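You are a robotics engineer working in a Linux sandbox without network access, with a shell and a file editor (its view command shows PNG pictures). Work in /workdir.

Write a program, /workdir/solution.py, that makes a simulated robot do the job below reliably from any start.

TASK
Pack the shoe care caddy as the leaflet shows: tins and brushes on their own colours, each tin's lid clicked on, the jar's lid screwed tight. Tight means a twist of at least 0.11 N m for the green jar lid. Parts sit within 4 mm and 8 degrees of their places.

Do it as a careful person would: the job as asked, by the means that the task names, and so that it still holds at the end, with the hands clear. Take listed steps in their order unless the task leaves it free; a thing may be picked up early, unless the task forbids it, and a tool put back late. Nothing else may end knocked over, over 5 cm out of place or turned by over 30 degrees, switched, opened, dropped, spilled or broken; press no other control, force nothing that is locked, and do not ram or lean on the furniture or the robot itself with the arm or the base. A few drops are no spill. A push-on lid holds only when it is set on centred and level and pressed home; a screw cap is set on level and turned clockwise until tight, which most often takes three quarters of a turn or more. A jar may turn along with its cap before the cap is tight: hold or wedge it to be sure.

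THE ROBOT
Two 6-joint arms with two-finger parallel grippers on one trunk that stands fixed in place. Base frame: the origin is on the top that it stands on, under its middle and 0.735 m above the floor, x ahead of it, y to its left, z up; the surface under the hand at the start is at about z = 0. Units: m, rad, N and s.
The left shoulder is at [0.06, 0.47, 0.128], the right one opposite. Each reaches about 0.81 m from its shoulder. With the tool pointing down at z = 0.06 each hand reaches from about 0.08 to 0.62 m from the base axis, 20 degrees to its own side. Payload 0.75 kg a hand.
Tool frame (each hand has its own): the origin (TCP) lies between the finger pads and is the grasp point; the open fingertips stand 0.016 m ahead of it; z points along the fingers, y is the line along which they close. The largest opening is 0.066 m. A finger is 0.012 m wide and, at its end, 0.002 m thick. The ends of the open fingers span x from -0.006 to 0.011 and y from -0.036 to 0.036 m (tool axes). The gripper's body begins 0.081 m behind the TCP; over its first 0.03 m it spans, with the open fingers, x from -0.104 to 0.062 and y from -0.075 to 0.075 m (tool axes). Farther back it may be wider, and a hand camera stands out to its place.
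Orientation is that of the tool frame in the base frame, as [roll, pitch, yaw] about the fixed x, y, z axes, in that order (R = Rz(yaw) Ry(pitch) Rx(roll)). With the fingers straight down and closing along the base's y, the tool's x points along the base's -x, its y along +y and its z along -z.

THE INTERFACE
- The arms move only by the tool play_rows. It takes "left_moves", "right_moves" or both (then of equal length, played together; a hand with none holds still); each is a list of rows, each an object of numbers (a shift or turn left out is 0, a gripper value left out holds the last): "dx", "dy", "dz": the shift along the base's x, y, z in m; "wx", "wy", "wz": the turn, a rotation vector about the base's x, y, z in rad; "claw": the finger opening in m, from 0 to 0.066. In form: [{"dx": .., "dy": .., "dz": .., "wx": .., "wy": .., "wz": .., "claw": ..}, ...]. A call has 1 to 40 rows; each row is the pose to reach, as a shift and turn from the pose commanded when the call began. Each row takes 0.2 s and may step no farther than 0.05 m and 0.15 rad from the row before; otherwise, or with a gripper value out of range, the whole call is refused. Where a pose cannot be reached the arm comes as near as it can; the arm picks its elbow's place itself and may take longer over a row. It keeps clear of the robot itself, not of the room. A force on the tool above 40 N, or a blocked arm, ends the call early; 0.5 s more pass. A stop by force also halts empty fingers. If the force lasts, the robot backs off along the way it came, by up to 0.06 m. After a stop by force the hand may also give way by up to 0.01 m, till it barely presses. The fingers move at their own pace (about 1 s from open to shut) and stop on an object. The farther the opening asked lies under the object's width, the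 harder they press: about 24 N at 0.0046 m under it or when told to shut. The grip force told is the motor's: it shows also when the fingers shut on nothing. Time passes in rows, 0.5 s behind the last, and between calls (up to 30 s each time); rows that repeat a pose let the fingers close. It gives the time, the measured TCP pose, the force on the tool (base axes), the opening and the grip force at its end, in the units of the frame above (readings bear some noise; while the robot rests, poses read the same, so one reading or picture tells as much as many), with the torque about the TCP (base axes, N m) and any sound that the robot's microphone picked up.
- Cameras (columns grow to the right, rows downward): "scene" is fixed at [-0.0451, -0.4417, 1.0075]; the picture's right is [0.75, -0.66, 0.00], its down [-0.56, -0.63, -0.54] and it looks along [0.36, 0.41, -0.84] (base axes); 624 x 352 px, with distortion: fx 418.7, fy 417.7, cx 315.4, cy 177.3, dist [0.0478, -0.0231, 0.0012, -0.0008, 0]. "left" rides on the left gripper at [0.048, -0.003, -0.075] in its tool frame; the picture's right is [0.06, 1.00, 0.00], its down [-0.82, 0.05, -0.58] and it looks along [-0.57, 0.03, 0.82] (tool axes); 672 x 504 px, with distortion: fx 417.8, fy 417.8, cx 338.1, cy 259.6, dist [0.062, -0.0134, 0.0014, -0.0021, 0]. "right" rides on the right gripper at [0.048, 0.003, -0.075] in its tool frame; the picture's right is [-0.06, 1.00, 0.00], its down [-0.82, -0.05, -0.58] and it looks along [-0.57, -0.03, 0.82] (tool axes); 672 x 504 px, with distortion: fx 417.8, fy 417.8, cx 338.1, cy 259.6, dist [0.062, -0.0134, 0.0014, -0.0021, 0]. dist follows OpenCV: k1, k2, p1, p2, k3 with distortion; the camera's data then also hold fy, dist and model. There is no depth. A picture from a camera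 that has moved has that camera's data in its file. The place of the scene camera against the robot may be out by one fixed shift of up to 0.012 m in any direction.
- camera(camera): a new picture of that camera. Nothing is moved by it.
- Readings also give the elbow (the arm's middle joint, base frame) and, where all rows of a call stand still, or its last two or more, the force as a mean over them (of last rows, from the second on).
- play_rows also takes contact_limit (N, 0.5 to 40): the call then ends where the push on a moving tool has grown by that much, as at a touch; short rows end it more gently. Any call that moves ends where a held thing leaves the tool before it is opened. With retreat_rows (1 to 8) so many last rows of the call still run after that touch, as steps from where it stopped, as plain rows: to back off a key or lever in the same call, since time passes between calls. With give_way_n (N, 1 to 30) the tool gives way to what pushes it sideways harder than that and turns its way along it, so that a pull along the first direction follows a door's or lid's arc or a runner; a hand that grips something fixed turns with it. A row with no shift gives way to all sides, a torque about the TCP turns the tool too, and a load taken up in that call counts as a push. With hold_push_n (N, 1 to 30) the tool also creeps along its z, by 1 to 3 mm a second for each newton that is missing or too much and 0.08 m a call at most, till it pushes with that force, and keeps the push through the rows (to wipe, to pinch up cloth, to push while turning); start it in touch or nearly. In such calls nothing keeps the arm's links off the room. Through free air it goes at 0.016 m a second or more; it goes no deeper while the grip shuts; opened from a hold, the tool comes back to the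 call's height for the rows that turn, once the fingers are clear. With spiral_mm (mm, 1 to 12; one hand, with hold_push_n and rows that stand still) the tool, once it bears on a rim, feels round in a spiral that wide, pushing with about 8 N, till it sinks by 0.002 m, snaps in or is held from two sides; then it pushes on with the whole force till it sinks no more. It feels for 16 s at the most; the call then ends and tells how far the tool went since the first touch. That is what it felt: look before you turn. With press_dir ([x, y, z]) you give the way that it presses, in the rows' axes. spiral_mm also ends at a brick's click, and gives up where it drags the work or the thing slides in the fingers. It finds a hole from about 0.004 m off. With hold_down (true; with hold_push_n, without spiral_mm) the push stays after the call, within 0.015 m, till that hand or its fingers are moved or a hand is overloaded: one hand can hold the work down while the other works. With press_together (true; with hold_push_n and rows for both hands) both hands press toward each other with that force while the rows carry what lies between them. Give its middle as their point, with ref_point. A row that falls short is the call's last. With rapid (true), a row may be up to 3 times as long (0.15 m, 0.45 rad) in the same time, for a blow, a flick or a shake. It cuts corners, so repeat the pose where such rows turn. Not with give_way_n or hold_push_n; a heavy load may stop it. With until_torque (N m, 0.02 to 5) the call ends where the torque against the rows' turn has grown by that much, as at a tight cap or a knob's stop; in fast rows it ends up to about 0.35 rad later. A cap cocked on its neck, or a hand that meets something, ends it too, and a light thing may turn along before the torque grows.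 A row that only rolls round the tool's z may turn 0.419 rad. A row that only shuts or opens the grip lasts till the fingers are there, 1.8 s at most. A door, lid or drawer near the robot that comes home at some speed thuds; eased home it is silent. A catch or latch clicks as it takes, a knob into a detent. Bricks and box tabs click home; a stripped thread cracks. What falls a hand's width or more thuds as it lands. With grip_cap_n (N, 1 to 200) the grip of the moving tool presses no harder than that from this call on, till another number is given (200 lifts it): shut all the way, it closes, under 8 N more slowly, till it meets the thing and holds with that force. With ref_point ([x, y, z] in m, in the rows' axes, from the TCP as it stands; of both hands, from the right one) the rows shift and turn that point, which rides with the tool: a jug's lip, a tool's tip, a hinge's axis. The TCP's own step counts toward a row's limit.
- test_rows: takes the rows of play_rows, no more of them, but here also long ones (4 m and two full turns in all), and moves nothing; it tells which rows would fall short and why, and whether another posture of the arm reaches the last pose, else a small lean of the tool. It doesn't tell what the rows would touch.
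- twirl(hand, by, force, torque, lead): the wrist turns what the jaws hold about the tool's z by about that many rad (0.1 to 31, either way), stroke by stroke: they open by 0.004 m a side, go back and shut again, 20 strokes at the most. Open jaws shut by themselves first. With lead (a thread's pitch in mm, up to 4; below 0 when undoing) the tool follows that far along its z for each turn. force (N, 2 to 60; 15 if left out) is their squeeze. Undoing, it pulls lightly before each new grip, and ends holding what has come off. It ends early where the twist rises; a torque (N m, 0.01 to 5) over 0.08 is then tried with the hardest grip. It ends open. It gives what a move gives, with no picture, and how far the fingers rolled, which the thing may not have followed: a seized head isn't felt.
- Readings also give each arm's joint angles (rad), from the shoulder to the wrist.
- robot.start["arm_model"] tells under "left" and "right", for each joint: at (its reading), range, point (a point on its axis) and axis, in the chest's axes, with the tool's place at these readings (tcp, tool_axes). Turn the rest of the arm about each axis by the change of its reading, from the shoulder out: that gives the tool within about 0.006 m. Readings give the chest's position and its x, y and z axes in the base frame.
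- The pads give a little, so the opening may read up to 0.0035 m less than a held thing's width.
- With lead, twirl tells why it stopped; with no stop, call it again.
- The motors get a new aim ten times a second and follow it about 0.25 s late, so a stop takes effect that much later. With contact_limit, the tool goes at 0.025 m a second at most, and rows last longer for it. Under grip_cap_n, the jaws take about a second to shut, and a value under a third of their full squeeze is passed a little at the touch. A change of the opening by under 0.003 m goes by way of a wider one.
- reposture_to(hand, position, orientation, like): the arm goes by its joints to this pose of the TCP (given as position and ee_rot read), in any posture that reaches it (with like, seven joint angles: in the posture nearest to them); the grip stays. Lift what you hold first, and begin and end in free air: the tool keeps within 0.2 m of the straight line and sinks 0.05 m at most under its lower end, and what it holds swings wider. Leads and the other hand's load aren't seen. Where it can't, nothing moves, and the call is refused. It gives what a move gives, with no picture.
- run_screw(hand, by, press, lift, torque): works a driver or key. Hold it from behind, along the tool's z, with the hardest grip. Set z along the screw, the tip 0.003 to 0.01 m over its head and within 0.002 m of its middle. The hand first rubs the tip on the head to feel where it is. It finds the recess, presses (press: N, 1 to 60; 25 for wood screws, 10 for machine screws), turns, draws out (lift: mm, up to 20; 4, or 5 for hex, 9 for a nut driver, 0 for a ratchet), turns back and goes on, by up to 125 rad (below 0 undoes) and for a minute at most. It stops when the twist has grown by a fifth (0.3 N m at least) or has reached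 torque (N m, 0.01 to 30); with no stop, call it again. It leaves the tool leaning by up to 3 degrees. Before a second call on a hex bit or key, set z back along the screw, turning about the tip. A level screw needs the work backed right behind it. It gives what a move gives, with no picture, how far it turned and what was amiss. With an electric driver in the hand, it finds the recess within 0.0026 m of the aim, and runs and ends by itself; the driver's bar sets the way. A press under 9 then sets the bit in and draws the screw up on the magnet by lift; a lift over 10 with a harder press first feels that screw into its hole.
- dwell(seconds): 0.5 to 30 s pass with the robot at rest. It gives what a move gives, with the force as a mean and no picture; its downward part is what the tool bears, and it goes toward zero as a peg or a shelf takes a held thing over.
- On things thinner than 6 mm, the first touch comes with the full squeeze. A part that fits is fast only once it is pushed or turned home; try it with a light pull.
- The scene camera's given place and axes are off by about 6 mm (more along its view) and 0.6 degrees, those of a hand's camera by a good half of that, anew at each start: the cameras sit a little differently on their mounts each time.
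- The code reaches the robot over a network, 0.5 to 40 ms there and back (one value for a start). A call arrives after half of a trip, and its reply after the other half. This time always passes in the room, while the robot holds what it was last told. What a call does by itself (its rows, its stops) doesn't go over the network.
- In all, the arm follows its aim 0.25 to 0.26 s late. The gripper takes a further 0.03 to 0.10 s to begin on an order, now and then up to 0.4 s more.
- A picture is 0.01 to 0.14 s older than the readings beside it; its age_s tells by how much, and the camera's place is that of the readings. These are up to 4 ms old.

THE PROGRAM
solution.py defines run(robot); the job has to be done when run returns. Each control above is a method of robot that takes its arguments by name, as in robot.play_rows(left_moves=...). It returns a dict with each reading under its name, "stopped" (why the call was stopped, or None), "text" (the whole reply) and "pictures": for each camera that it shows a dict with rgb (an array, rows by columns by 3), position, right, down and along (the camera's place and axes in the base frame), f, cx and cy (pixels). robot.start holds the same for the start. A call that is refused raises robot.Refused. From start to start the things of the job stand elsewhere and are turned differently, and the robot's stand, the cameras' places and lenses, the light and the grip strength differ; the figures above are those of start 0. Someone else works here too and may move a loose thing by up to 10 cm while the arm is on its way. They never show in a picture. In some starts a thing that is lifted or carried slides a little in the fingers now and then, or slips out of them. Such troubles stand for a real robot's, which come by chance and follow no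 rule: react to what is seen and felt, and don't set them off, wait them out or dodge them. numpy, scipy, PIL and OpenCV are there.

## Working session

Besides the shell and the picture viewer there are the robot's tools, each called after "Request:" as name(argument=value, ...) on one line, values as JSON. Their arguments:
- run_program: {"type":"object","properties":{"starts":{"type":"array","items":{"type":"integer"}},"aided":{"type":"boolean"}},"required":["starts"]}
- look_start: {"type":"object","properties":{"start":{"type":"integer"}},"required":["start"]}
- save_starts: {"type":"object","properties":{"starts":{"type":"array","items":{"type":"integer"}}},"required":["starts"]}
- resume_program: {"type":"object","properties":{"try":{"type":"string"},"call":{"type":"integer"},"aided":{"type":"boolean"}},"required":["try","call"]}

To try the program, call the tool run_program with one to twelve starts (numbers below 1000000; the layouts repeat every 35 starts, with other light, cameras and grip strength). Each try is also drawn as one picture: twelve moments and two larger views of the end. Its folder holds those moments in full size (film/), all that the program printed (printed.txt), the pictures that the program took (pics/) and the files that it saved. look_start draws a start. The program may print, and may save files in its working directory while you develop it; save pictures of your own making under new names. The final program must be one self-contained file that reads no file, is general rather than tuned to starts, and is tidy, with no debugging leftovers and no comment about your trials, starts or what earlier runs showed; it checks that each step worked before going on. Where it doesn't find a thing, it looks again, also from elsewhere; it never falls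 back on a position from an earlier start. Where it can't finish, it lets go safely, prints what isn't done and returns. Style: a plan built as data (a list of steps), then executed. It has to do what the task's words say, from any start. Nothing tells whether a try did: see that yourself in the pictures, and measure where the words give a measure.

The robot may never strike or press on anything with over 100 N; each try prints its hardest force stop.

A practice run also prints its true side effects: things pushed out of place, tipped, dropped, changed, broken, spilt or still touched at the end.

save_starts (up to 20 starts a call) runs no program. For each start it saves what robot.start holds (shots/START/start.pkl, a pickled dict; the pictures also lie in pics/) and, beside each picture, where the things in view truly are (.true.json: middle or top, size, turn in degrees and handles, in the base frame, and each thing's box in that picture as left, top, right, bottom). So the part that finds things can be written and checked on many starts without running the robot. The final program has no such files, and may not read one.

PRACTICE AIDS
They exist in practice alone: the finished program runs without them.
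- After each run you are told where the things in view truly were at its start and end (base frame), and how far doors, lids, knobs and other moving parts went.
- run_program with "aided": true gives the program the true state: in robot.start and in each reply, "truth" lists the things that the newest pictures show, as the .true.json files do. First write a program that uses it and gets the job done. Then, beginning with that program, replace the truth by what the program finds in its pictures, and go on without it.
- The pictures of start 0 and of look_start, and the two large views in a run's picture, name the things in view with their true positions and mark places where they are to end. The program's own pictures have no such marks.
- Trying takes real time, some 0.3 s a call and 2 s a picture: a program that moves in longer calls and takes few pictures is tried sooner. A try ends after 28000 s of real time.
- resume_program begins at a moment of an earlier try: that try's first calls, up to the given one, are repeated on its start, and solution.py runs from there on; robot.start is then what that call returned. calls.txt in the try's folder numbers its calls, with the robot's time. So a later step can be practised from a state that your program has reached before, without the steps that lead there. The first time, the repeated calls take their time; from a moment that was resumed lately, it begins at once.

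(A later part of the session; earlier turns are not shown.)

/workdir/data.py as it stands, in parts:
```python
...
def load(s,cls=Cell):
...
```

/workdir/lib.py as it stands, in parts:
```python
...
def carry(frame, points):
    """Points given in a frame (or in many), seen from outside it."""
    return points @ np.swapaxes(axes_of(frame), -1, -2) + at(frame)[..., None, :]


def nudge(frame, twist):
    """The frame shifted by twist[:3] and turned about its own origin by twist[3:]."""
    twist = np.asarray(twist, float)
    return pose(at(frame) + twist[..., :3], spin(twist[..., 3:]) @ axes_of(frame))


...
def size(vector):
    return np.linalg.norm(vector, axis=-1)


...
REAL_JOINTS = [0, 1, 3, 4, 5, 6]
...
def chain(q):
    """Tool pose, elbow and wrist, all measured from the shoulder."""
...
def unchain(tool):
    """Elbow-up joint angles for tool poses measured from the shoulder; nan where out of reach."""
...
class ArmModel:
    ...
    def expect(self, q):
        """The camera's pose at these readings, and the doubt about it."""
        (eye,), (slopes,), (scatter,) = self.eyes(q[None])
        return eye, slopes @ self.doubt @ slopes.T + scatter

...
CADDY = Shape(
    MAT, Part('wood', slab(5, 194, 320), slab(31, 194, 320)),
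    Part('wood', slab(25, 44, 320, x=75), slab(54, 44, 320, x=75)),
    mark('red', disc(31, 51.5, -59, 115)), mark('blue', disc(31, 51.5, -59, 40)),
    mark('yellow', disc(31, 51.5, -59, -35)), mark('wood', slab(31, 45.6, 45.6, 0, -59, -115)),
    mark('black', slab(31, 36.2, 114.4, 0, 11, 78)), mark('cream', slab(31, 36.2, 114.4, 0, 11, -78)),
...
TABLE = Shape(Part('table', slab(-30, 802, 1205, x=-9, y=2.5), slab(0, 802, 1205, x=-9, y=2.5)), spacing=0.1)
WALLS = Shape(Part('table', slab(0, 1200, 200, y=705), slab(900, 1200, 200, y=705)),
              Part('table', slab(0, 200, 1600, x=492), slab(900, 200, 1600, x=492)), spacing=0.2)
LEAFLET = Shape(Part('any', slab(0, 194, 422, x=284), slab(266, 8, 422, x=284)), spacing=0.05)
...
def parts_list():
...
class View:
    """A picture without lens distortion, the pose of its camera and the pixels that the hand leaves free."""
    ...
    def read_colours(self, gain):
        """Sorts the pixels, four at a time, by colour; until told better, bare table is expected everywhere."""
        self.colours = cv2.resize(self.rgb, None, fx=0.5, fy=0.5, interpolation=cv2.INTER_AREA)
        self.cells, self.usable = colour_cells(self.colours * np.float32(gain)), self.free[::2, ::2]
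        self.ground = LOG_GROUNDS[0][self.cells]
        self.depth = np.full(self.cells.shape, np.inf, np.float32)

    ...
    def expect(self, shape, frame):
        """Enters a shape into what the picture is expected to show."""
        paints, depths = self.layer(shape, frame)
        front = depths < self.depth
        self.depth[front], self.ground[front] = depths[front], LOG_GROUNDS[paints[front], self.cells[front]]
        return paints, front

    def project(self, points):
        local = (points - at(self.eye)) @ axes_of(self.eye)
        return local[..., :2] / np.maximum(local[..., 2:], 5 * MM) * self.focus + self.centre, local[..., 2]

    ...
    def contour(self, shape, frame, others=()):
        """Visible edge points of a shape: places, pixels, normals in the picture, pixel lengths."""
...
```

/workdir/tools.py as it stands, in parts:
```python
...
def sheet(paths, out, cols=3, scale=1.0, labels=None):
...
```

```bash
cd /workdir; wc -l runs/012_start3/notes.txt; cut -c1-170 runs/012_start3/notes.txt | head -130; cat runs/012_start8/notes.txt | head -30
```

```text
854 runs/012_start3/notes.txt
  50   141 survey done 5.56
  50   141 missing ['jar'] 21.04
 153   445 block [  94.2 -285.     8.1]
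 153   445 first dauber [ 175.6 -265.7   -0.1]
 153   445 second dauber [-131.2 -401.     5.5]
 153   445 eraser [-137.  -154.     8.2]
 153   445 stick [-133.1 -330.3    8. ]
 153   445 black brush [-154.2 -237.7    7.1]
 153   445 beige brush [ 125.  -422.5    5.8]
 153   445 jar None
 153   445 jar lid [-38.9 322.    8. ]
 153   445 red tin [-60.2 456.    3.6]
 153   445 red lid [-156.2  305.8    7. ]
 153   445 blue tin [193.9 265.1  -0.2]
 153   445 blue lid [-100.9  226.1    8.2]
 153   445 yellow tin [108.2 450.7   5.8]
 153   445 yellow lid [-155.3   37.1    6. ]
 153   445 horn [  94. -340.   12.]
 155   451     horn p1 horn cad 0.90 sh 0.32 od -0.15 move [-0.4 -0.1  0.   0.6  0.1 35.9] err [2.6 0.9 0. ] tilt 0/2
 157   456     horn p2 horn cad 0.94 sh 0.41 od -1.09 move [ 0.1 -0.7 -0.   0.  -2.2  0.1] err [ 2.9  0.3 -0. ] tilt 0/2
 159   463     horn p3 horn cad 1.00 sh 0.31 od 0.09 move [  0.1  -0.7  -0.   -0.1  -1.4 -54.5] err [ 3.   0.3 -0. ] tilt 0/2
 161   468     horn p4 horn cad 0.95 sh 0.41 od -0.12 move [  0.1   1.3   0.   -0.5  -0.4 -78.3] err [3.1 2.4 0. ] tilt 0/2
 163   473     horn p5 horn cad 0.91 sh 0.38 od -0.14 move [ -0.    0.9  -0.    0.2  -1.1 -24.6] err [ 2.9  1.9 -0. ] tilt 0/2
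 165   478     horn p6 horn cad 0.94 sh 0.22 od 0.55 move [-0.8  0.7  0.   0.5 -0.7  4.2] err [2.2 1.7 0. ] tilt 0/2
 165   478 LEG first dauber right 1.38 from [ 175.6 -265.7   -0.1] z [  -0.1   -0.1 -100. ] to [-135.  -20.    8.]
 167   484     refit p7 first dauber cad 0.92 sh 0.72 od 2.47 move [ 0.5  0.1  0.1  0.7  0.7 -3.3] err [ 0.2  0.4 -0. ] tilt 0/0
 170   491 at grip [ 0.   0.3  0.7  9.4 -0.9 -0.4]
 171   492 closed 24.10 25.00 32.90
 173   495     held p8 first dauber cad 0.98 sh 0.68 od 1.40 move [ -0.3  -2.4  -1.  -23.7   0.7  -0.3] err [-0.  -0.3 -0.8] tilt 1/1
 175   502     held p9 first dauber cad 1.00 sh 0.67 od 1.83 move [-0.1  0.1 -0.2  0.4  0.8 -0.3] err [-0.7  0.4 -2.8] tilt 2/2
 175   502 line up [ -1.5   2.5 -14.2  17.5  22.1   0. ]
 177   504     held p10 first dauber cad 1.00 sh 0.63 od 1.48 move [ 0.  -0.2 -0.  -2.1 -0.4 -0.1] err [-0.2  0.2 -2. ] tilt 0/0
 177   504 line up [-0.6  0.9  1.   1.3 -3.9  0. ]
 179   507     held p11 first dauber cad 0.93 sh 0.66 od 1.52 move [-0.2  0.   0.   0.5  1.6  0. ] err [-1.1 -0.  -2.6] tilt 0/0
 179   507 down [ 0.1 -1.1 -0.4 -3.4 -0.7  0. ]
 182   511     refit p12 first dauber cad 1.00 sh 0.70 od 2.46 move [-0.9 -0.9 -1.1 -7.6 22.1  1.2] err [-0.9 -0.6 -0.8] tilt 1/0
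 182   511 LEG first dauber right 1.59 from [-136.   -19.8    7.2] z [ 10.6  22.1 -97. ] to [-255.   60.    0.]
 184   521     refit p13 first dauber cad 0.96 sh 0.73 od 2.32 move [  3.1   2.4  -0.4  23.8 -34.8  -8.6] err [ 0.4  0.6 -1.2] tilt 1/0
 187   528 at grip [ 0.3  0.  -0.9  4.9 -1.2 -1.2]
 188   529 closed 24.10 25.00 32.70
 190   532     held p14 first dauber cad 0.98 sh 0.61 od 2.21 move [ -0.9  -2.1  -1.7 -20.6  10.4  -0.6] err [ 0.6  0.1 -1.8] tilt 0/0
 193   544     held p15 first dauber cad 0.95 sh 0.63 od 2.00 move [-0.5  0.7 -0.7  0.6  3.1  6.5] err [-0.7  1.8 -3.1] tilt 2/2
 193   544 line up [  3.3   0.4 -16.9   4.1 -29.5   0. ]
 195   546     held p16 first dauber cad 0.72 sh 0.65 od 2.08 move [-0.5  0.7  0.   7.1  5.4  4.4] err [-1.2  1.5 -4.7] tilt 0/0
 195   546 line up [ 0.5  0.4  3.7 -1.9 -5.1  0. ]
 197   548     held p17 first dauber cad 0.73 sh 0.65 od 2.10 move [-0.   0.1 -0.   0.5 -0.2  5. ] err [-0.4  2.2 -4. ] tilt 0/0
 197   548 line up [-0.5 -0.5  2.  -5.9 -1.4  0. ]
 199   551     held p18 first dauber cad 0.76 sh 0.64 od 1.99 move [ 0.2 -0.3  0.1 -2.3 -1.8  4. ] err [-0.6  1.5 -3.5] tilt 0/0
 199   551 line up [ 0.8  0.4  0.5 -3.2 -4.9  0. ]
 201   553     held p19 first dauber cad 0.65 sh 0.65 od 2.11 move [-0.2  0.2 -0.   1.6  1.9  3.9] err [-0.3  1.9 -3.4] tilt 0/0
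 201   553 down [ 1.3 -0.2 -2.6 -4.7 -0.1  0. ]
 204   557     refit p20 first dauber cad 1.00 sh 0.60 od 2.09 move [-3.7  4.7 -1.4 94.2 57.  98. ] err [-0.8  1.9  0.8] tilt 7/0
 204   557 LEG first dauber right 2.95 from [-260.    64.9    1.2] z [-67.1  38.6 -63.3] to [-210.  180.    0.]
 206   564     refit p21 first dauber cad 0.00 sh 0.59 od 1.59 move [   1.    -9.7  -10.2 -209.  -152.2  -86.4] err [-7.7  3.2 -9.6] tilt 8/0
 206   564 TROUBLE first dauber first dauber has shifted
 206   564 LEG first dauber left 0.30 from [-259.1   55.2   -9.1] z [  8.9 -11.4 -98.9] to home
 209   576     refit p22 first dauber cad 0.00 sh 0.39 od 2.43 move [   2.    -4.8   12.3   33.8  106.  -117.5] err [ 0.4 -3.2  3. ] tilt 5/0
 209   576 TROUBLE first dauber first dauber has shifted
 209   576 LEG second dauber right 1.30 from [-131.2 -401.     5.5] z [  -0.8   -0.5 -100. ] to [-165.  -60.    0.]
 212   588     refit p23 second dauber cad 0.93 sh 0.64 od 2.41 move [  1.1   0.3   2.4   3.5 -10.9   2.4] err [-0.2  0.4 -0. ] tilt 0/0
 214   593 at grip [-0.5 -0.   1.1 -1.  -7.  -4.9]
 215   594 closed 24.10 25.00 33.40
 217   598     held p24 second dauber cad 1.00 sh 0.65 od 2.09 move [ 0.5 -1.  -0.7 -4.2 -4.6 -0.2] err [-0.2  0.2 -0.6] tilt 1/1
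 219   606     held p25 second dauber cad 0.92 sh 0.68 od 2.33 move [ 0.1 -0.  -0.4 -0.5  1.1 -0.5] err [ 0.9  0.6 -1.8] tilt 2/2
 219   606 line up [  3.1   2.5  -5.2  20.3 -18.3   0. ]
 221   608     held p26 second dauber cad 0.93 sh 0.73 od 2.31 move [-0.3  0.   0.5  0.4  1.1  0.8] err [-0.2  0.2 -1.6] tilt 0/1
 221   608 line up [-0.8  1.1  1.6  6.1 -0.7  0. ]
 223   610     held p27 second dauber cad 0.96 sh 0.67 od 2.35 move [ 0.   0.  -0.3  0.3  1.   0.3] err [ 0.6 -0.1 -1.6] tilt 0/0
 223   610 down [ 0.5 -1.1  0.6 -2.6 -2.5  0. ]
 226   614     refit p28 second dauber cad 0.98 sh 0.63 od 2.36 move [-0.4 -0.2  0.6 -1.6 -3.6  4.6] err [-0.  -0.2 -0. ] tilt 0/0
 226   614 LEG second dauber right 1.59 from [-166.   -59.1   -0. ] z [-70.6   0.  -70.8] to home
 228   625     refit p29 second dauber cad 0.00 sh 0.68 od 1.08 move [ -0.3   0.4   0.1   0.6   0.8 -13.2] err [-0.3  0.2  0. ] tilt 0/0
 230   630 at grip [-0.3 -0.4 -0.5  1.5  2.4  2.6]
 231   632 closed 24.10 25.00 33.10
 233   635     held p30 second dauber cad 0.00 sh 0.62 od 0.62 move [-4.5 -0.3 -1.6 -2.2 39.7  0. ] err [-3.2  0.  -1.9] tilt 2/0
 235   643     held p31 second dauber cad 0.98 sh 0.59 od 2.53 move [ -1.9  -3.3   0.7 -27.6  17.6  -1.6] err [ 0.7  2.2 -1.8] tilt 4/5
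 235   643 line up [  2.    8.8 -14.3  77.  -12.6   0. ]
 237   646     held p32 second dauber cad 1.00 sh 0.65 od 2.46 move [ -1.4  -2.3   0.1 -21.5  13.3  -0.7] err [ 1.3  1.5 -1.1] tilt 2/2
 237   646 line up [  1.5   2.8   4.1  25.4 -15.    0. ]
 239   648     held p33 second dauber cad 0.99 sh 0.64 od 2.45 move [-0.5 -0.9  0.1 -7.3  4.  -2.3] err [ 0.3  2.  -1. ] tilt 1/1
 239   648 line up [ 1.1  0.7  4.  12.8 -8.1  0. ]
 241   650     held p34 second dauber cad 1.00 sh 0.67 od 2.50 move [ 0.1  0.3 -0.1  2.7 -0.8 -1.7] err [ 0.9  2.3 -0.9] tilt 1/1
 241   650 line up [-0.8  0.2  2.9  9.1 -0.9  0. ]
 243   652     held p35 second dauber cad 1.00 sh 0.61 od 2.46 move [ 0.1  0.2 -0.   3.  -0.9 -0.8] err [ 0.4  1.6 -0.6] tilt 0/1
 243   652 line up [ 0.9 -0.5  1.6  1.3 -5.8  0. ]
 245   654     held p36 second dauber cad 1.00 sh 0.61 od 2.48 move [-0.   0.   0.   0.3 -0.3 -0.9] err [ 0.9  1.4 -0.8] tilt 0/1
 245   654 line up [-0.   0.8 -2.2  2.1  2.1  0. ]
 247   656     held p37 second dauber cad 1.00 sh 0.66 od 2.47 move [-0.2 -0.5  0.1 -4.5  1.9 -1. ] err [ 0.3  1.5 -0.5] tilt 1/1
 249   658     held p38 second dauber cad 0.98 sh 0.64 od 2.47 move [ 0.6  1.  -0.1  8.3 -5.  -0.5] err [ 1.3  2.  -1.3] tilt 0/1
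 249   658 entered [ -0.5   0.1 -32.7   1.9   4.4   0. ]
 251   660     held p39 second dauber cad 0.99 sh 0.67 od 2.47 move [-0.   0.2 -0.   1.8  0.3 -1.3] err [ 0.9  1.7 -1.3] tilt 0/1
 251   660 line up [0.  0.4 1.3 1.7 2.2 0. ]
 253   662     held p40 second dauber cad 0.99 sh 0.65 od 2.45 move [-0.3 -0.4  0.1 -3.6  2.8 -0.6] err [ 0.7  1.6 -1.5] tilt 0/1
 253   662 entered [  0.3   0.7 -35.5   5.6  -0.9   0. ]
 255   664     held p41 second dauber cad 1.00 sh 0.62 od 2.47 move [ 0.   0.  -0.   0.2 -0.3 -0.7] err [ 1.   1.9 -0.8] tilt 1/1
 255   664 line up [-1.4  1.6 -5.2  9.1  7.2  0. ]
 257   667     held p42 second dauber cad 0.98 sh 0.59 od 2.46 move [-0.5 -1.   0.2 -7.2  3.2 -0.7] err [ 1.   1.4 -1.2] tilt 1/1
 257   667 line up [-0.1  1.1  1.2 10.1  2.   0. ]
 259   669     held p43 second dauber cad 1.00 sh 0.65 od 2.47 move [ 0.7  1.4 -0.2 11.8 -4.2 -1.1] err [ 1.1  2.6 -0.7] tilt 1/1
 259   669 line up [ 1.  -2.   0.7 -9.  -1.9  0. ]
 261   671     held p44 second dauber cad 1.00 sh 0.61 od 2.46 move [ 0.1 -0.   0.   0.  -1.8 -1.3] err [ 1.5  1.7 -0.7] tilt 0/1
 261   671 line up [-0.9  0.3 -0.3  0.6  7.9  0. ]
 263   673     held p45 second dauber cad 1.00 sh 0.64 od 2.48 move [-0.2  0.1 -0.1 -0.4  3.  -1.2] err [ 1.3  2.1 -1.2] tilt 1/1
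 263   673 line up [-1.7 -1.4 -1.8 -6.5  8.4  0. ]
 265   675     held p46 second dauber cad 1.00 sh 0.66 od 2.49 move [-0.1 -0.2  0.  -1.7  0.2 -0.4] err [ 1.1  2.5 -1.8] tilt 0/1
 265   675 line up [-0.2 -0.7 -1.2 -2.5  2.5  0. ]
 267   677     held p47 second dauber cad 1.00 sh 0.63 od 2.48 move [-0.2 -0.5  0.1 -3.5  0.5 -0.7] err [ 0.7  1.9 -1.2] tilt 0/1
 269   679     held p48 second dauber cad 0.97 sh 0.65 od 2.48 move [ 0.4  0.9 -0.1  8.3 -3.2 -0.5] err [ 1.1  1.7 -0.7] tilt 1/1
 269   679 entered [ -1.5  -2.2 -36.3  -8.7   7.1   0. ]
 271   681     held p49 second dauber cad 1.00 sh 0.62 od 2.47 move [ 0.  -0.1 -0.  -1.3 -0.5 -1.2] err [ 0.8  1.9 -1.1] tilt 1/0
 271   681 line up [ -2.3  -3.5  -3.  -13.   10.4   0. ]
 273   683     held p50 second dauber cad 0.99 sh 0.60 od 2.48 move [-0.4 -1.1  0.2 -8.9  2.6 -0.8] err [ 0.7  2.  -0.9] tilt 1/1
 273   683 line up [ 1.6  1.7  0.9 12.6 -5.3  0. ]
 275   685     held p51 second dauber cad 1.00 sh 0.67 od 2.46 move [ 0.3  0.7 -0.1  5.9 -1.6 -0.2] err [ 0.6  1.6 -0.7] tilt 0/1
 275   685 line up [-0.8 -1.8 -1.3 -4.5  4.4  0. ]
 277   687     held p52 second dauber cad 0.98 sh 0.63 od 2.48 move [ 0.   0.1 -0.1  0.9  0.7 -0.3] err [ 1.4  2.3 -1.1] tilt 0/1
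 277   687 line up [-1.9 -0.3 -0.9  1.2  8.1  0. ]
 279   690     held p53 second dauber cad 1.00 sh 0.68 od 2.48 move [ 0.1  0.1 -0.   0.4 -0.3 -0.2] err [ 1.5  2.3 -0.9] tilt 0/1
 279   690 line up [ 0.6 -0.2 -1.1  1.9 -1.2  0. ]
 281   692     held p54 second dauber cad 1.00 sh 0.67 od 2.50 move [ 0.1  0.   0.  -0.  -1.  -0.5] err [ 0.6  2.6 -0.8] tilt 0/1
 281   692 line up [ 0.4 -0.6 -3.2  0.3  0.8  0. ]
 283   694     held p55 second dauber cad 1.00 sh 0.68 od 2.50 move [-0.4 -0.7  0.1 -5.6  3.2 -0.2] err [ 0.4  2.  -1.2] tilt 0/1
 285   696     held p56 second dauber cad 0.98 sh 0.63 od 2.47 move [ 0.4  0.3 -0.1  2.4 -3.2 -0.6] err [ 0.9  1.7 -1.2] tilt 0/1
 285   696 entered [ -0.9  -1.5 -33.8   4.1   0.8   0. ]
 287   698     held p57 second dauber cad 1.00 sh 0.69 od 2.49 move [-0.2  0.1  0.   0.7  1.3 -0.7] err [ 0.9  1.4 -1. ] tilt 0/1
 287   698 line up [-0.9 -2.4 -6.   1.   0.6  0. ]
 289   700     held p58 second dauber cad 1.00 sh 0.62 od 2.45 move [-0.5 -1.1  0.1 -9.4  4.6 -0.8] err [ 1.1  1.9 -1.3] tilt 0/1
 289   700 line up [ 0.2 -0.5  4.3  6.3 -4.7  0. ]
 291   702     held p59 second dauber cad 1.00 sh 0.65 od 2.46 move [ 0.5  1.4 -0.1 13.  -3.4 -0.3] err [ 0.6  2.1 -1.5] tilt 0/1
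 291   702 line up [ 0.5 -0.1  3.5  0.2 -1.5  0. ]
  50   140 survey done 5.62
  50   140 missing [] 17.44
  50   140 block [  94.3 -285.3    8. ]
  50   140 first dauber [  20.9 -194.1    7.9]
  50   140 second dauber [ -48.1 -365.8    6.1]
  50   140 eraser [ 153.2 -245.     8.1]
  50   140 stick [-123.9 -249.1    8.2]
  50   140 black brush [ -65.8 -259.9    8. ]
  50   140 beige brush [-150.3 -401.1    8.7]
  50   140 jar [ 97.9 216.2   8.3]
  50   140 jar lid [169.9 336.4   8.4]
  50   140 red tin [ 53.  401.3   8.1]
  50   140 red lid [-154.4  102.1    6.8]
  50   140 blue tin [ 45.1 524.1  -0. ]
  50   140 blue lid [-156.5  272.1    7.9]
  50   140 yellow tin [-121.1  398.6    8. ]
  50   140 yellow lid [-59. 222.   8.]
  50   140 horn [  94. -340.   12.]
  52   158     horn p1 horn cad 0.98 sh 0.32 od -0.10 move [-1.4 -0.7  0.1 -0.3  1.9 21.6] err [1.7 0.3 0.1] tilt 0/2
```

```bash
cd /workdir && ls -l --time-style=full-iso runs/012_start3/{p001.jpg,p100.jpg,p300.jpg,notes.txt,film.png} | awk '{print $7,$9}'; grep -E "LEG|TROUBLE|PACKED|STOPPED|SOUND|cpu|closed" runs/012_start3/notes.txt | tail -n +14 | cut -c1-130; python3 - <<'E'
import sys; sys.path.insert(0,'/workdir')
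from tools import *
D='/workdir/runs/012_start3/'
sheet([D+'p%03d.jpg'%i for i in (1,2,3,4,5,6)],'/workdir/v/a.png',3,1.0,labels=list('123456'))
E
```

```text
00:00:00.000000000 runs/012_start3/film.png
02:44:37.126540380 runs/012_start3/notes.txt
02:12:07.844843126 runs/012_start3/p001.jpg
02:17:35.861056052 runs/012_start3/p100.jpg
02:32:50.368081368 runs/012_start3/p300.jpg
 332   758 LEG second dauber right 1.39 from [-262.9 -134.6   -4.1] z [-47.9 -43.7 -76.2] to home
 338   773 closed 23.10 25.00 32.70
 439   888 TROUBLE second dauber second dauber does not go in
 450   913 LEG eraser right 0.38 from [-137.  -154.     8.2] z [ 21.9 -13.7 -96.6] to home
 457   933 closed 19.00 20.00 33.30
 531  1022 TROUBLE eraser eraser does not go in
 541  1043 LEG eraser right 0.36 from [-179.5  -80.    -2. ] z [ 12.3  22.1 -96.8] to home
 547  1054 closed 19.00 20.00 32.90
 646  1171 LEG eraser right 0.73 from [ 74.1 -62.7  22.3] z [ -0.3  22.7 -97.4] to home
 653  1186 closed 19.00 20.00 32.90
 708  1249 PACKED eraser
 708  1249 LEG stick right 0.01 from [-133.1 -330.3    8. ] z [  -0.   -0. -100.] to home
 713  1264 closed 24.50 26.00 33.00
 736  1298 PACKED stick
 736  1298 LEG black brush right 0.57 from [-154.2 -237.7    7.1] z [-25.7 -28.5 -92.3] to home
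 742  1319 closed 39.10 40.00 32.50
 828  1418 TROUBLE black brush black brush does not go in
 841  1445 LEG black brush right 0.75 from [-272.2 -297.3   -4.2] z [ 25.1 -43.7 -86.4] to home
 846  1455 closed 39.10 40.00 32.40
 884  1505 LEG black brush right 1.81 from [11.4 78.3 22.4] z [  1.9  60.9 -79.3] to home
 890  1518 closed 39.10 40.00 32.40
 982  1618 TROUBLE black brush black brush does not go in
 993  1644 LEG beige brush right 0.52 from [ 125.  -422.5    5.8] z [ -4.7 -12.2 -99.1] to home
 999  1660 closed 39.40 40.00 32.60
1038  1710 PACKED beige brush
1038  1710 LEG red tin left 0.48 from [-60.2 456.    3.6] z [ -0.6 -16.  -98.7] to home
1044  1728 closed 48.30 50.00 32.70
1069  1763 PACKED red tin
1069  1763 LEG red lid left 1.94 from [-156.2  305.8    7. ] z [ -1.   -6.7 -99.8] to home
1074  1778 closed 53.40 53.60 32.90
1090  1805 PACKED red lid
1188  2077 TROUBLE jar jar is not to be found
1287  2355 TROUBLE jar jar is not to be found
1287  2355 LEG jar lid left 2.00 from [-38.9 322.    8. ] z [   0.    0. -100.] to [-180.  -80.    0.]
1293  2372 closed 39.80 41.00 32.70
1304  2394 TROUBLE jar lid jar lid is out of reach
1304  2394 TROUBLE jar lid jar lid is out of reach
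1305  2403 cpu 150.05
```

View /workdir/v/a.png

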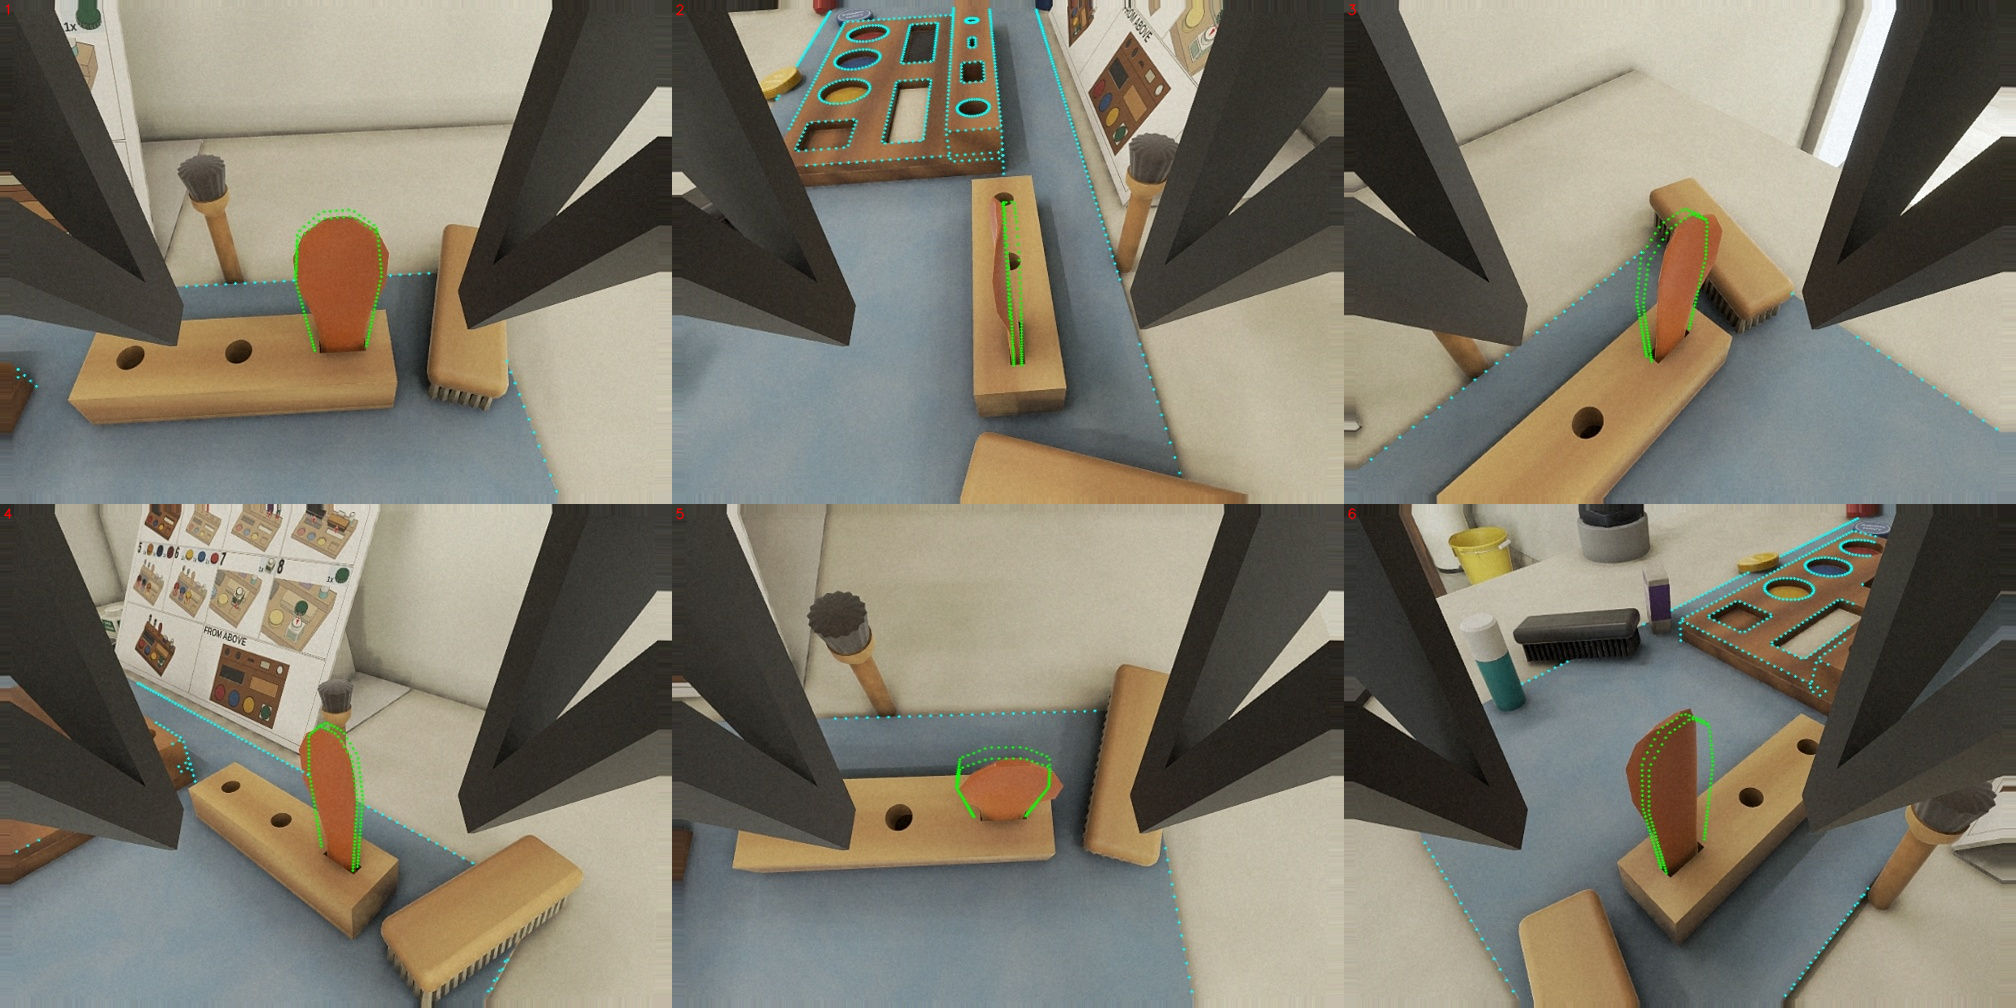

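```bash
cd /workdir && cat > sh.py <<'E'
import sys; sys.path.insert(0,'/workdir')
from tools import *
import glob
# usage: sh.py RUN_START n1 n2 ... [crop=x0,y0,x1,y1] [k=scale] [cols=]
D=glob.glob('/workdir/runs/%s_start%s'%tuple(sys.argv[1].split(':')))[0]+'/'; o=dict(a.split('=') for a in sys.argv[2:] if '=' in a); ns=[int(a) for a in sys.argv[2:] if '=' not in a]
x0,y0,x1,y1=map(int,o.get('crop','0,0,672,504').split(','))
sheet([cv2.imread(D+'p%03d.jpg'%i)[y0:y1,x0:x1] for i in ns],'/workdir/v/a.png',int(o.get('cols',3)),float(o.get('k',1)),labels=ns)
E
grep -n "LEG eraser" runs/012_start3/notes.txt | head -1; sed -n '/LEG eraser/,/TROUBLE/p' runs/012_start3/notes.txt | head -34 | cut -c1-150; python3 sh.py 012:3 8 21 36 38 39 40 crop=136,60,536,440 k=1.4
```

```text
270: 450   913 LEG eraser right 0.38 from [-137.  -154.     8.2] z [ 21.9 -13.7 -96.6] to home
 450   913 LEG eraser right 0.38 from [-137.  -154.     8.2] z [ 21.9 -13.7 -96.6] to home
 453   924     refit p134 eraser cad 0.98 sh 0.71 od 2.49 move [ 0.2 -0.1 -0.4 -0.8 -0.5  0.5] err [ 0.1 -0.1 -0.2] tilt 0/0
 456   932 at grip [-0.2  0.3 -0.7 -1.8 -3.6  5.4]
 457   933 closed 19.00 20.00 33.30
 459   936     held p135 eraser cad 0.95 sh 0.67 od 2.68 move [ 0.4 -0.1 -1.1  8.5  3.6 -1.8] err [ 0.9 -0.2 -1. ] tilt 1/0
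 461   943     held p136 eraser cad 0.89 sh 0.68 od 2.66 move [-0.1 -0.2  0.1  0.6  1.  -0.7] err [-0.4  0.6 -0.2] tilt 2/2
 461   943 line up [ -1.5   1.9 -11.8  17.2 -39.4   5.2]
 463   946     held p137 eraser cad 0.87 sh 0.71 od 2.70 move [ 0.  -0.1  0.1 -0.2 -1.9  0.3] err [-0.3 -0.1 -0.3] tilt 1/0
 463   946 line up [ 2.4  1.4  3.3  9.4 -6.4 -2.3]
 465   948     held p138 eraser cad 0.80 sh 0.68 od 2.68 move [ 0.1  0.1 -0.2 -0.3 -0.5 -3.4] err [-0.2  0.8 -0.3] tilt 1/0
 465   948 line up [-0.  -0.7  3.3  4.8  7.5  3.6]
 467   950     held p139 eraser cad 0.84 sh 0.63 od 2.68 move [-0.  -0.1  0.1  0.5  0.3  2.5] err [-0.5  0.3 -0.1] tilt 0/0
 467   950 line up [ 2.5 -0.1  2.1  7.  -0.4 -2.1]
 469   952     held p140 eraser cad 0.86 sh 0.63 od 2.67 move [-0.   0.  -0.1 -0.2  0.1 -1.3] err [0.4 0.1 0. ] tilt 1/1
 469   952 line up [-0.9 -2.1 -0.   1.1 16.7 -0.1]
 471   954     held p141 eraser cad 0.88 sh 0.67 od 2.66 move [ 0.  -0.1  0.1 -0.5 -1.2  0.3] err [-0.1  0.4 -0.4] tilt 1/1
 471   954 line up [ 1.9  2.1  1.3 17.7  7.8 -6.5]
 473   956     held p142 eraser cad 0.84 sh 0.63 od 2.64 move [-0.   0.  -0.1 -0.1  1.1 -0.5] err [ 0.5 -0.2 -0.8] tilt 1/1
 475   958     held p143 eraser cad 0.89 sh 0.68 od 2.65 move [ 0.  -0.   0.  -0.1 -0.3  0.1] err [-0.5  0.7 -0.4] tilt 1/1
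 475   958 entered [ -0.1  -0.4 -31.6  10.7  18.2  -4.2]
 477   960     held p144 eraser cad 0.88 sh 0.62 od 2.65 move [ 0.   0.  -0.   0.5 -0.1 -1.1] err [ 0.2  0.3 -0.3] tilt 1/1
 477   960 line up [-0.9 -1.1 -2.7  7.3 21.8 -2.9]
 479   963     held p145 eraser cad 0.87 sh 0.61 od 2.70 move [ 0.   0.  -0.  -0.2 -0.6  1.9] err [ 0.6 -0.1 -0.8] tilt 1/1
 479   963 line up [-0.1  0.5 -1.2 14.6 19.7 -5.8]
 481   965     held p146 eraser cad 0.87 sh 0.64 od 2.69 move [ 0.  -0.   0.1 -0.  -0.5 -0.3] err [-0.3  0.1 -0.7] tilt 0/1
 481   965 line up [ 1.2 -1.2 -3.3 -3.5  2.4 -4.3]
 483   967     held p147 eraser cad 0.84 sh 0.68 od 2.67 move [-0.1 -0.  -0.  -0.9  1.3 -0.5] err [ 0.3 -0.2 -0.2] tilt 1/0
 483   967 line up [ 0.6  1.5  1.2  9.8  2.4 -3.7]
 485   969     held p148 eraser cad 0.86 sh 0.63 od 2.65 move [-0.1 -0.2  0.1 -2.9  2.1 -0.3] err [-0.1  0.4 -0.6] tilt 1/0
 485   969 line up [ 1.1  0.9  1.6  9.6 -1.1 -2.5]
 487   971     held p149 eraser cad 0.85 sh 0.69 od 2.62 move [-0.3 -0.1  0.  -1.6  4.4 -2.3] err [-0.7  0.4  0.3] tilt 1/0
 487   971 line up [ 0.7  0.9  2.7  9.9 -2.7  1.3]
 489   973     held p150 eraser cad 0.90 sh 0.67 od 2.54 move [ 0.2 -0.9  0.4 -8.  -4.6 -1.8] err [-0.3 -0.7  0.8] tilt 1/0
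 491   976     held p151 eraser cad 0.88 sh 0.64 od 2.72 move [ 0.4  1.2 -0.6 13.3 -8.  -3.3] err [-0.2  0.1  0.1] tilt 1/0
```

View /workdir/v/a.png

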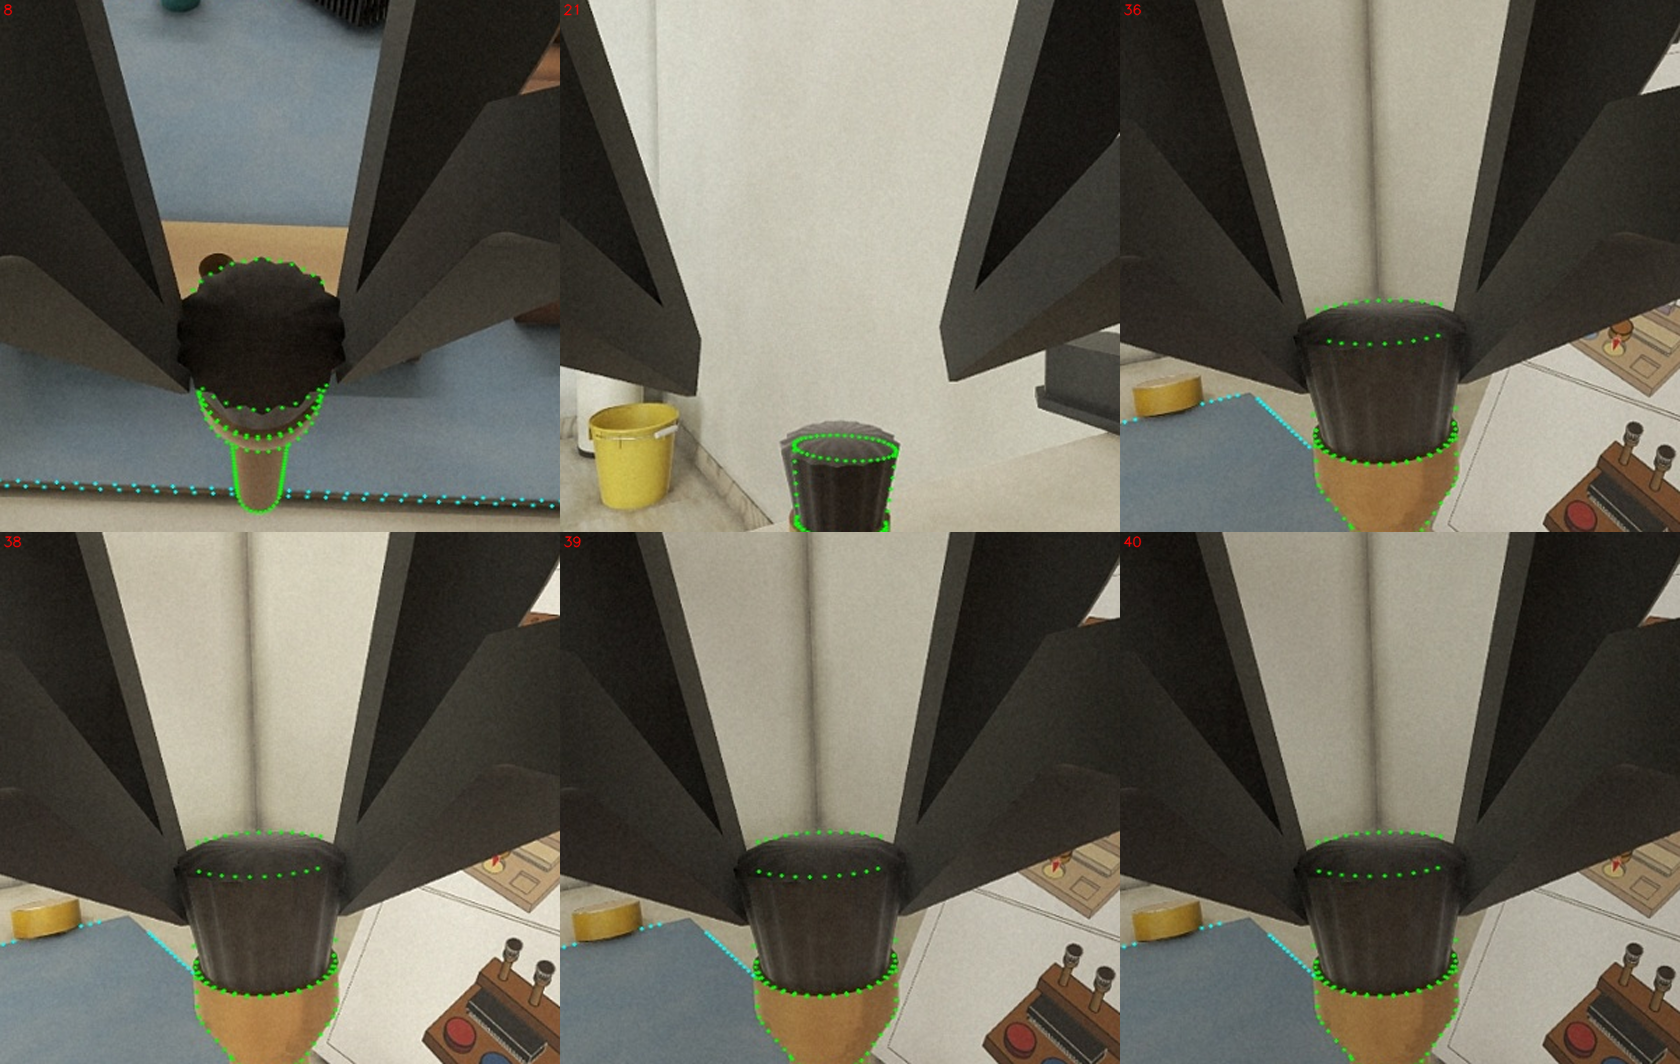

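```bash
cd /workdir && cat > j1.py <<'E'
from lib import *
import pickle,sys
np.set_printoptions(linewidth=200,suppress=True,precision=1,formatter={'float':lambda x:'%6.1f'%x})
def loadall(p):
    f=open(p,'rb'); out=[]
    while True:
        try: out.append(pickle.load(f))
        except EOFError: return out
if __name__=='__main__':
  L=loadall('runs/012_start3/log.pkl'); side='right'; q=None; cmd=None
  for i,(name,kw,r) in enumerate(L):
    if side+'_joint angles' not in r: continue
    q1=np.array(r[side+'_joint angles'])[REAL_JOINTS]
    if q is not None and side+'_moves' in kw and int(sys.argv[1])<=i+1<=int(sys.argv[2]):
        tw=np.array([[m.get(k,0) for k in('dx','dy','dz','wx','wy','wz')] for m in kw[side+'_moves']])
        d=unchain(nudge(chain(q)[0],tw))-q
        print(i+1,'n%2d'%len(tw),'peak',d[-2]*1e3,'end',d[-1]*1e3,'got',(q1-q)*1e3,'F',np.array(r[side+'_ft_force']))
    q=q1
E
python3 j1.py 460 500; python3 -c "
import pickle
d=pickle.load(open('/workdir/shots/0/start.pkl','rb')); print(d['arm_model']['right']['range'])"; cat fric2.py | head -40
```

```text
460 n30 peak [-453.3  557.6 -968.8  450.5  148.2 -2660.2] end [-449.8  540.6 -961.8  447.5  151.7 -2656.7] got [-459.0  611.0 -1085.0  462.0  243.0 -2645.0] F [   7.5    7.4    2.8]
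462 n10 peak [  14.8  -87.5  180.2  -17.6 -144.3  -25.6] end [  11.3  -70.5  173.2  -14.6 -140.8  -22.1] got [  12.0  -68.0  179.0  -15.0 -136.0  -21.0] F [  14.8   14.7    9.2]
464 n 7 peak [   0.0  -22.2    0.0   -6.1  -12.4    0.0] end [   0.0   -5.2    0.0   -3.1   -8.9    0.0] got [   4.0   -2.0    2.0   -6.0  -14.0    1.0] F [   5.5    5.2    0.1]
466 n 7 peak [   4.0  -22.9    2.0   -5.0    7.1    1.0] end [   4.0   -5.8    1.9   -1.9    3.6    1.0] got [   0.0    0.0   -3.0    4.0   10.0    0.0] F [  -4.7   -6.0   -5.0]
468 n 7 peak [  -0.0  -20.5   -3.2  -10.3   -8.7   -0.0] end [  -0.0   -3.6   -3.1   -7.3   -5.3   -0.0] got [   1.0   -2.0   -2.0   -9.0  -12.0    0.0] F [   9.6   10.1    1.3]
470 n 7 peak [   1.0   -0.8   -2.0   -6.3   12.1   -0.0] end [   1.0   -0.8   -2.0   -3.3    8.5   -0.0] got [   0.0    0.0    2.0   -3.0   18.0   -3.0] F [   0.7   -0.6   -2.1]
472 n 7 peak [   0.0  -17.9    2.2    0.5  -14.1   -3.0] end [   0.0   -0.8    2.0    0.5  -10.5   -3.0] got [   0.0   -1.0   -4.0    1.0  -14.0    0.0] F [   9.3    8.9    2.0]
474 n 7 peak [  -0.0   31.1   -3.7   -4.3    7.4   -0.0] end [  -0.0   14.2   -3.9   -1.3    3.9   -0.0] got [   2.0    0.0    7.0   -5.0   -2.0    2.0] F [  -0.9   -1.4   -1.6]
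476 n 7 peak [   2.0  -13.2  -13.3   -3.7    9.6    7.5] end [   2.0  -13.3   -6.1   -3.6    6.0    4.0] got [   0.0    0.0  -12.0    0.0    9.0    1.0] F [  13.6   15.1    3.2]
478 n 7 peak [  -0.0   20.8    0.1   -0.3    7.9   -0.0] end [  -0.0    3.8    0.0   -0.3    4.4    0.0] got [   0.0    0.0    2.0   -3.0    3.0    0.0] F [  -1.8   -3.0   -3.8]
480 n 7 peak [ -13.2   21.6   -7.0   25.6    0.8   -6.9] end [  -9.7    4.6    0.0   22.6    0.8   -3.4] got [  -7.0    0.0   -4.0   26.0    4.0   -5.0] F [   6.1    7.4    1.5]
482 n 7 peak [   0.0   22.2    0.0   -9.8   -1.5   -0.0] end [   0.0    5.2    0.0   -6.8    2.0   -0.0] got [   0.0    3.0    7.0   -9.0   -2.0    0.0] F [   7.6    6.5    2.2]
484 n 7 peak [  -0.0    0.6    6.8    5.6   -9.6   -0.0] end [  -0.0    0.6    6.8    2.6   -6.1   -0.0] got [   0.0    0.0    4.0    2.0   -4.0    0.0] F [   6.7    7.0    3.2]
486 n 7 peak [  -0.0  -20.1    4.1   -0.7   -8.3   -0.0] end [  -0.0   -3.0    4.0   -0.7   -4.7    0.0] got [   0.0   -2.0    5.0    0.0   -8.0    0.0] F [   6.2    7.4    1.7]
488 n 7 peak [  -0.0  -21.4    5.2    1.1   -7.0   -0.0] end [  -0.0   -4.2    5.0    1.1   -3.4   -0.0] got [   0.0    0.0    2.0    0.0   -4.0    0.0] F [   4.9    4.9    0.1]
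490 n 7 peak [  -0.0   26.7    1.8    5.3  -10.1    0.0] end [  -0.0    9.6    1.9    2.3   -6.7    0.0] got [   0.0    0.0    8.0    3.0   -7.0    0.0] F [   8.3    7.7    2.2]
492 n15 peak [  -7.3   22.7   84.0   16.6  -78.0  -32.2] end [  -3.8    6.0   76.4   13.6  -74.2  -28.6] got [  -5.0   -1.0   79.0   16.0  -77.0  -28.0] F [  -4.7   -4.9   -2.6]
494 n15 peak [  -1.2  -36.3  -84.0   -4.5   88.9   22.4] end [  -1.2  -20.0  -75.6   -1.5   84.8   18.8] got [   0.0    3.0  -80.0   -3.0   88.0   16.0] F [  11.0   12.2    0.5]
496 n 7 peak [   0.3   29.4  -48.5   -6.1   32.0    6.1] end [   0.3   12.4  -41.5   -3.1   28.5    2.6] got [   0.0    4.0  -44.0   -2.0   33.0    7.0] F [ -12.5  -12.5   -7.7]
498 n 7 peak [  -0.3   26.2    8.0   -0.6   -6.8   -5.5] end [  -0.3    9.2    1.0   -0.6   -3.3   -2.0] got [   0.0    7.0    3.0   -2.0   -4.0   -5.0] F [   3.0    3.2   -0.1]
500 n 7 peak [  -0.0   30.9   -0.0    3.2   -7.5    0.0] end [  -0.0   13.9   -0.0    0.2   -4.0    0.0] got [   0.0    3.0    4.0    0.0   -7.0    3.0] F [  -8.3   -8.9   -2.6]
[[-3.05433, 3.05433], [-1.81514, 1.22173], [0.0, 0.0], [0.03491, 3.10669], [-3.05433, 3.05433], [-1.8326, 2.19911], [-3.05433, 3.05433]]
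from tools import *; from kin import *
from scipy.optimize import least_squares
np.set_printoptions(linewidth=220,suppress=True)
exec(open('errm2.py').read().split("def grav")[1].split("for (s,h)")[0].join(["def grav",""]))
for s in (3,4,5,10):
  L=pickle.load(open(f'runs/006_start{s}/log.pkl','rb')); st=pickle.load(open(f'shots/{s}/start.pkl','rb'))
  for h in ('left','right'):
    ch=Chain(st,h); E=[];Dr=[];Gs=[]; prev=None; Ji=[];Q=[]
    for d in L[1:]:
        if d['call']!='play_rows' or d['kw']['h']!=h: continue
        if d['stopped']: break
        q=np.array(d[h+'_joint angles'])[J]; p,R=d['cmd'][h]; qc,e=ch.ik(p,R,q)
        if prev is not None:
            w=logr(prev[1]@R.T); qb,_=ch.ik(p+(prev[0]-p)*.25,rot(w*.25)@R,qc); dq=qc-qb
            E.append(qc-q); Dr.append(np.where(abs(dq)>[.02,.04,.02,.015,.02,.02],np.sign(dq),0)); Gs.append(grav(ch,q)); Q.append(q)
            _,_,P,A=ch.fk(qc,True); Jm=np.c_[np.cross(A,p-P),A].T
            Ji.append(np.linalg.inv(Jm)@np.block([[np.eye(3),np.zeros((3,3))],[np.zeros((3,3)),R]]))
        prev=(p,R)
    E,Dr,Gs,Ji,Q=map(np.array,(E,Dr,Gs,Ji,Q))
    if len(E)<12: continue
    for mode in ('pose','pose+c','pose+g'):
        def res(x):
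            r=E+Ji@x[:6]-Dr*x[6:12]
            if mode=='pose+c': r=r-x[12:18]
            if mode=='pose+g': r=r-x[12:18]*Gs
            return r
        r=least_squares(lambda x:np.r_[(res(x)*(Dr!=0)).ravel(),x*.01],np.zeros(18)); x=r.x
        print(s,h,mode,'dp',(x[:6]*1e3).round(1),'band',(x[6:12]*1e3).round(1),(x[12:]*1e3).round(1),'res',(np.sqrt(((res(x)*(Dr!=0))**2).sum(0)/(Dr!=0).sum(0))*1e3).round(1))
```

```bash
cd /workdir && cat > vw.py <<'E'
from lib import *
import pickle,sys,glob
from tools import sheet
np.set_printoptions(linewidth=200,suppress=True,precision=1)
def loadall(p):
    f=open(p,'rb'); out=[]
    while True:
        try: out.append(pickle.load(f))
        except (EOFError,pickle.UnpicklingError): return out
def views(key):
    return {d['n']:d for d in loadall('/workdir/runs/%s_start%s/views.pkl'%tuple(key.split(':')))}
def mk(d,colours=False):
    V=View.__new__(View); V.rgb=cv2.imdecode(np.frombuffer(d['png'],np.uint8),1); V.size=np.array(V.rgb.shape[1::-1]); V.focus,V.centre,V.eye=d['focus'],d['centre'],d['eye']
    V.free=np.unpackbits(d['free'])[:V.size.prod()].reshape(V.rgb.shape[:2]).astype(bool); V.d=d
    if colours:
        V.read_colours(d['gain'])
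        for S in (TABLE,WALLS,LEAFLET,CADDY): V.expect(S,np.eye(4))
    return V
def zoom(V,shape,frame,out=420,draw=True,others=(),margin=14):
    px=V.project(carry(frame,shape.corners))[0]; lo,hi=px.min(0).clip(0,V.size),px.max(0).clip(0,V.size); c=(lo+hi)/2; k=out/((hi-lo).max()+2*margin)
    M=np.array([[-k,0,out/2+k*c[0]],[0,-k,out/2+k*c[1]]]); im=cv2.warpAffine(np.ascontiguousarray(V.rgb[...,::-1]),M,(out,out),flags=cv2.INTER_CUBIC)
    im=(255*(im/255.)**.75).astype(np.uint8)
    if draw:
        for u in V.contour(shape,frame,others)[1]: cv2.circle(im,tuple(np.rint((M@np.r_[u,1])*8).astype(int).tolist()),8,(0,255,0),-1,cv2.LINE_AA,3)
    return im
if __name__=='__main__':
    D=views(sys.argv[1]); o=dict(a.split('=') for a in sys.argv[2:] if '=' in a); ns=[int(a) for a in sys.argv[2:] if '=' not in a]; by={t.name:t for t in parts_list()}
    sheet([zoom(mk(D[n]),by[D[n]['name']].shape,D[n]['frame'],int(o.get('out',420)),int(o.get('draw',1))) for n in ns],'v/a.png',int(o.get('cols',4)),labels=ns)
E
python3 vw.py 012:3 1 2 3 4 5 6 7 23 draw=0 out=450
```

```text
(no output)
```

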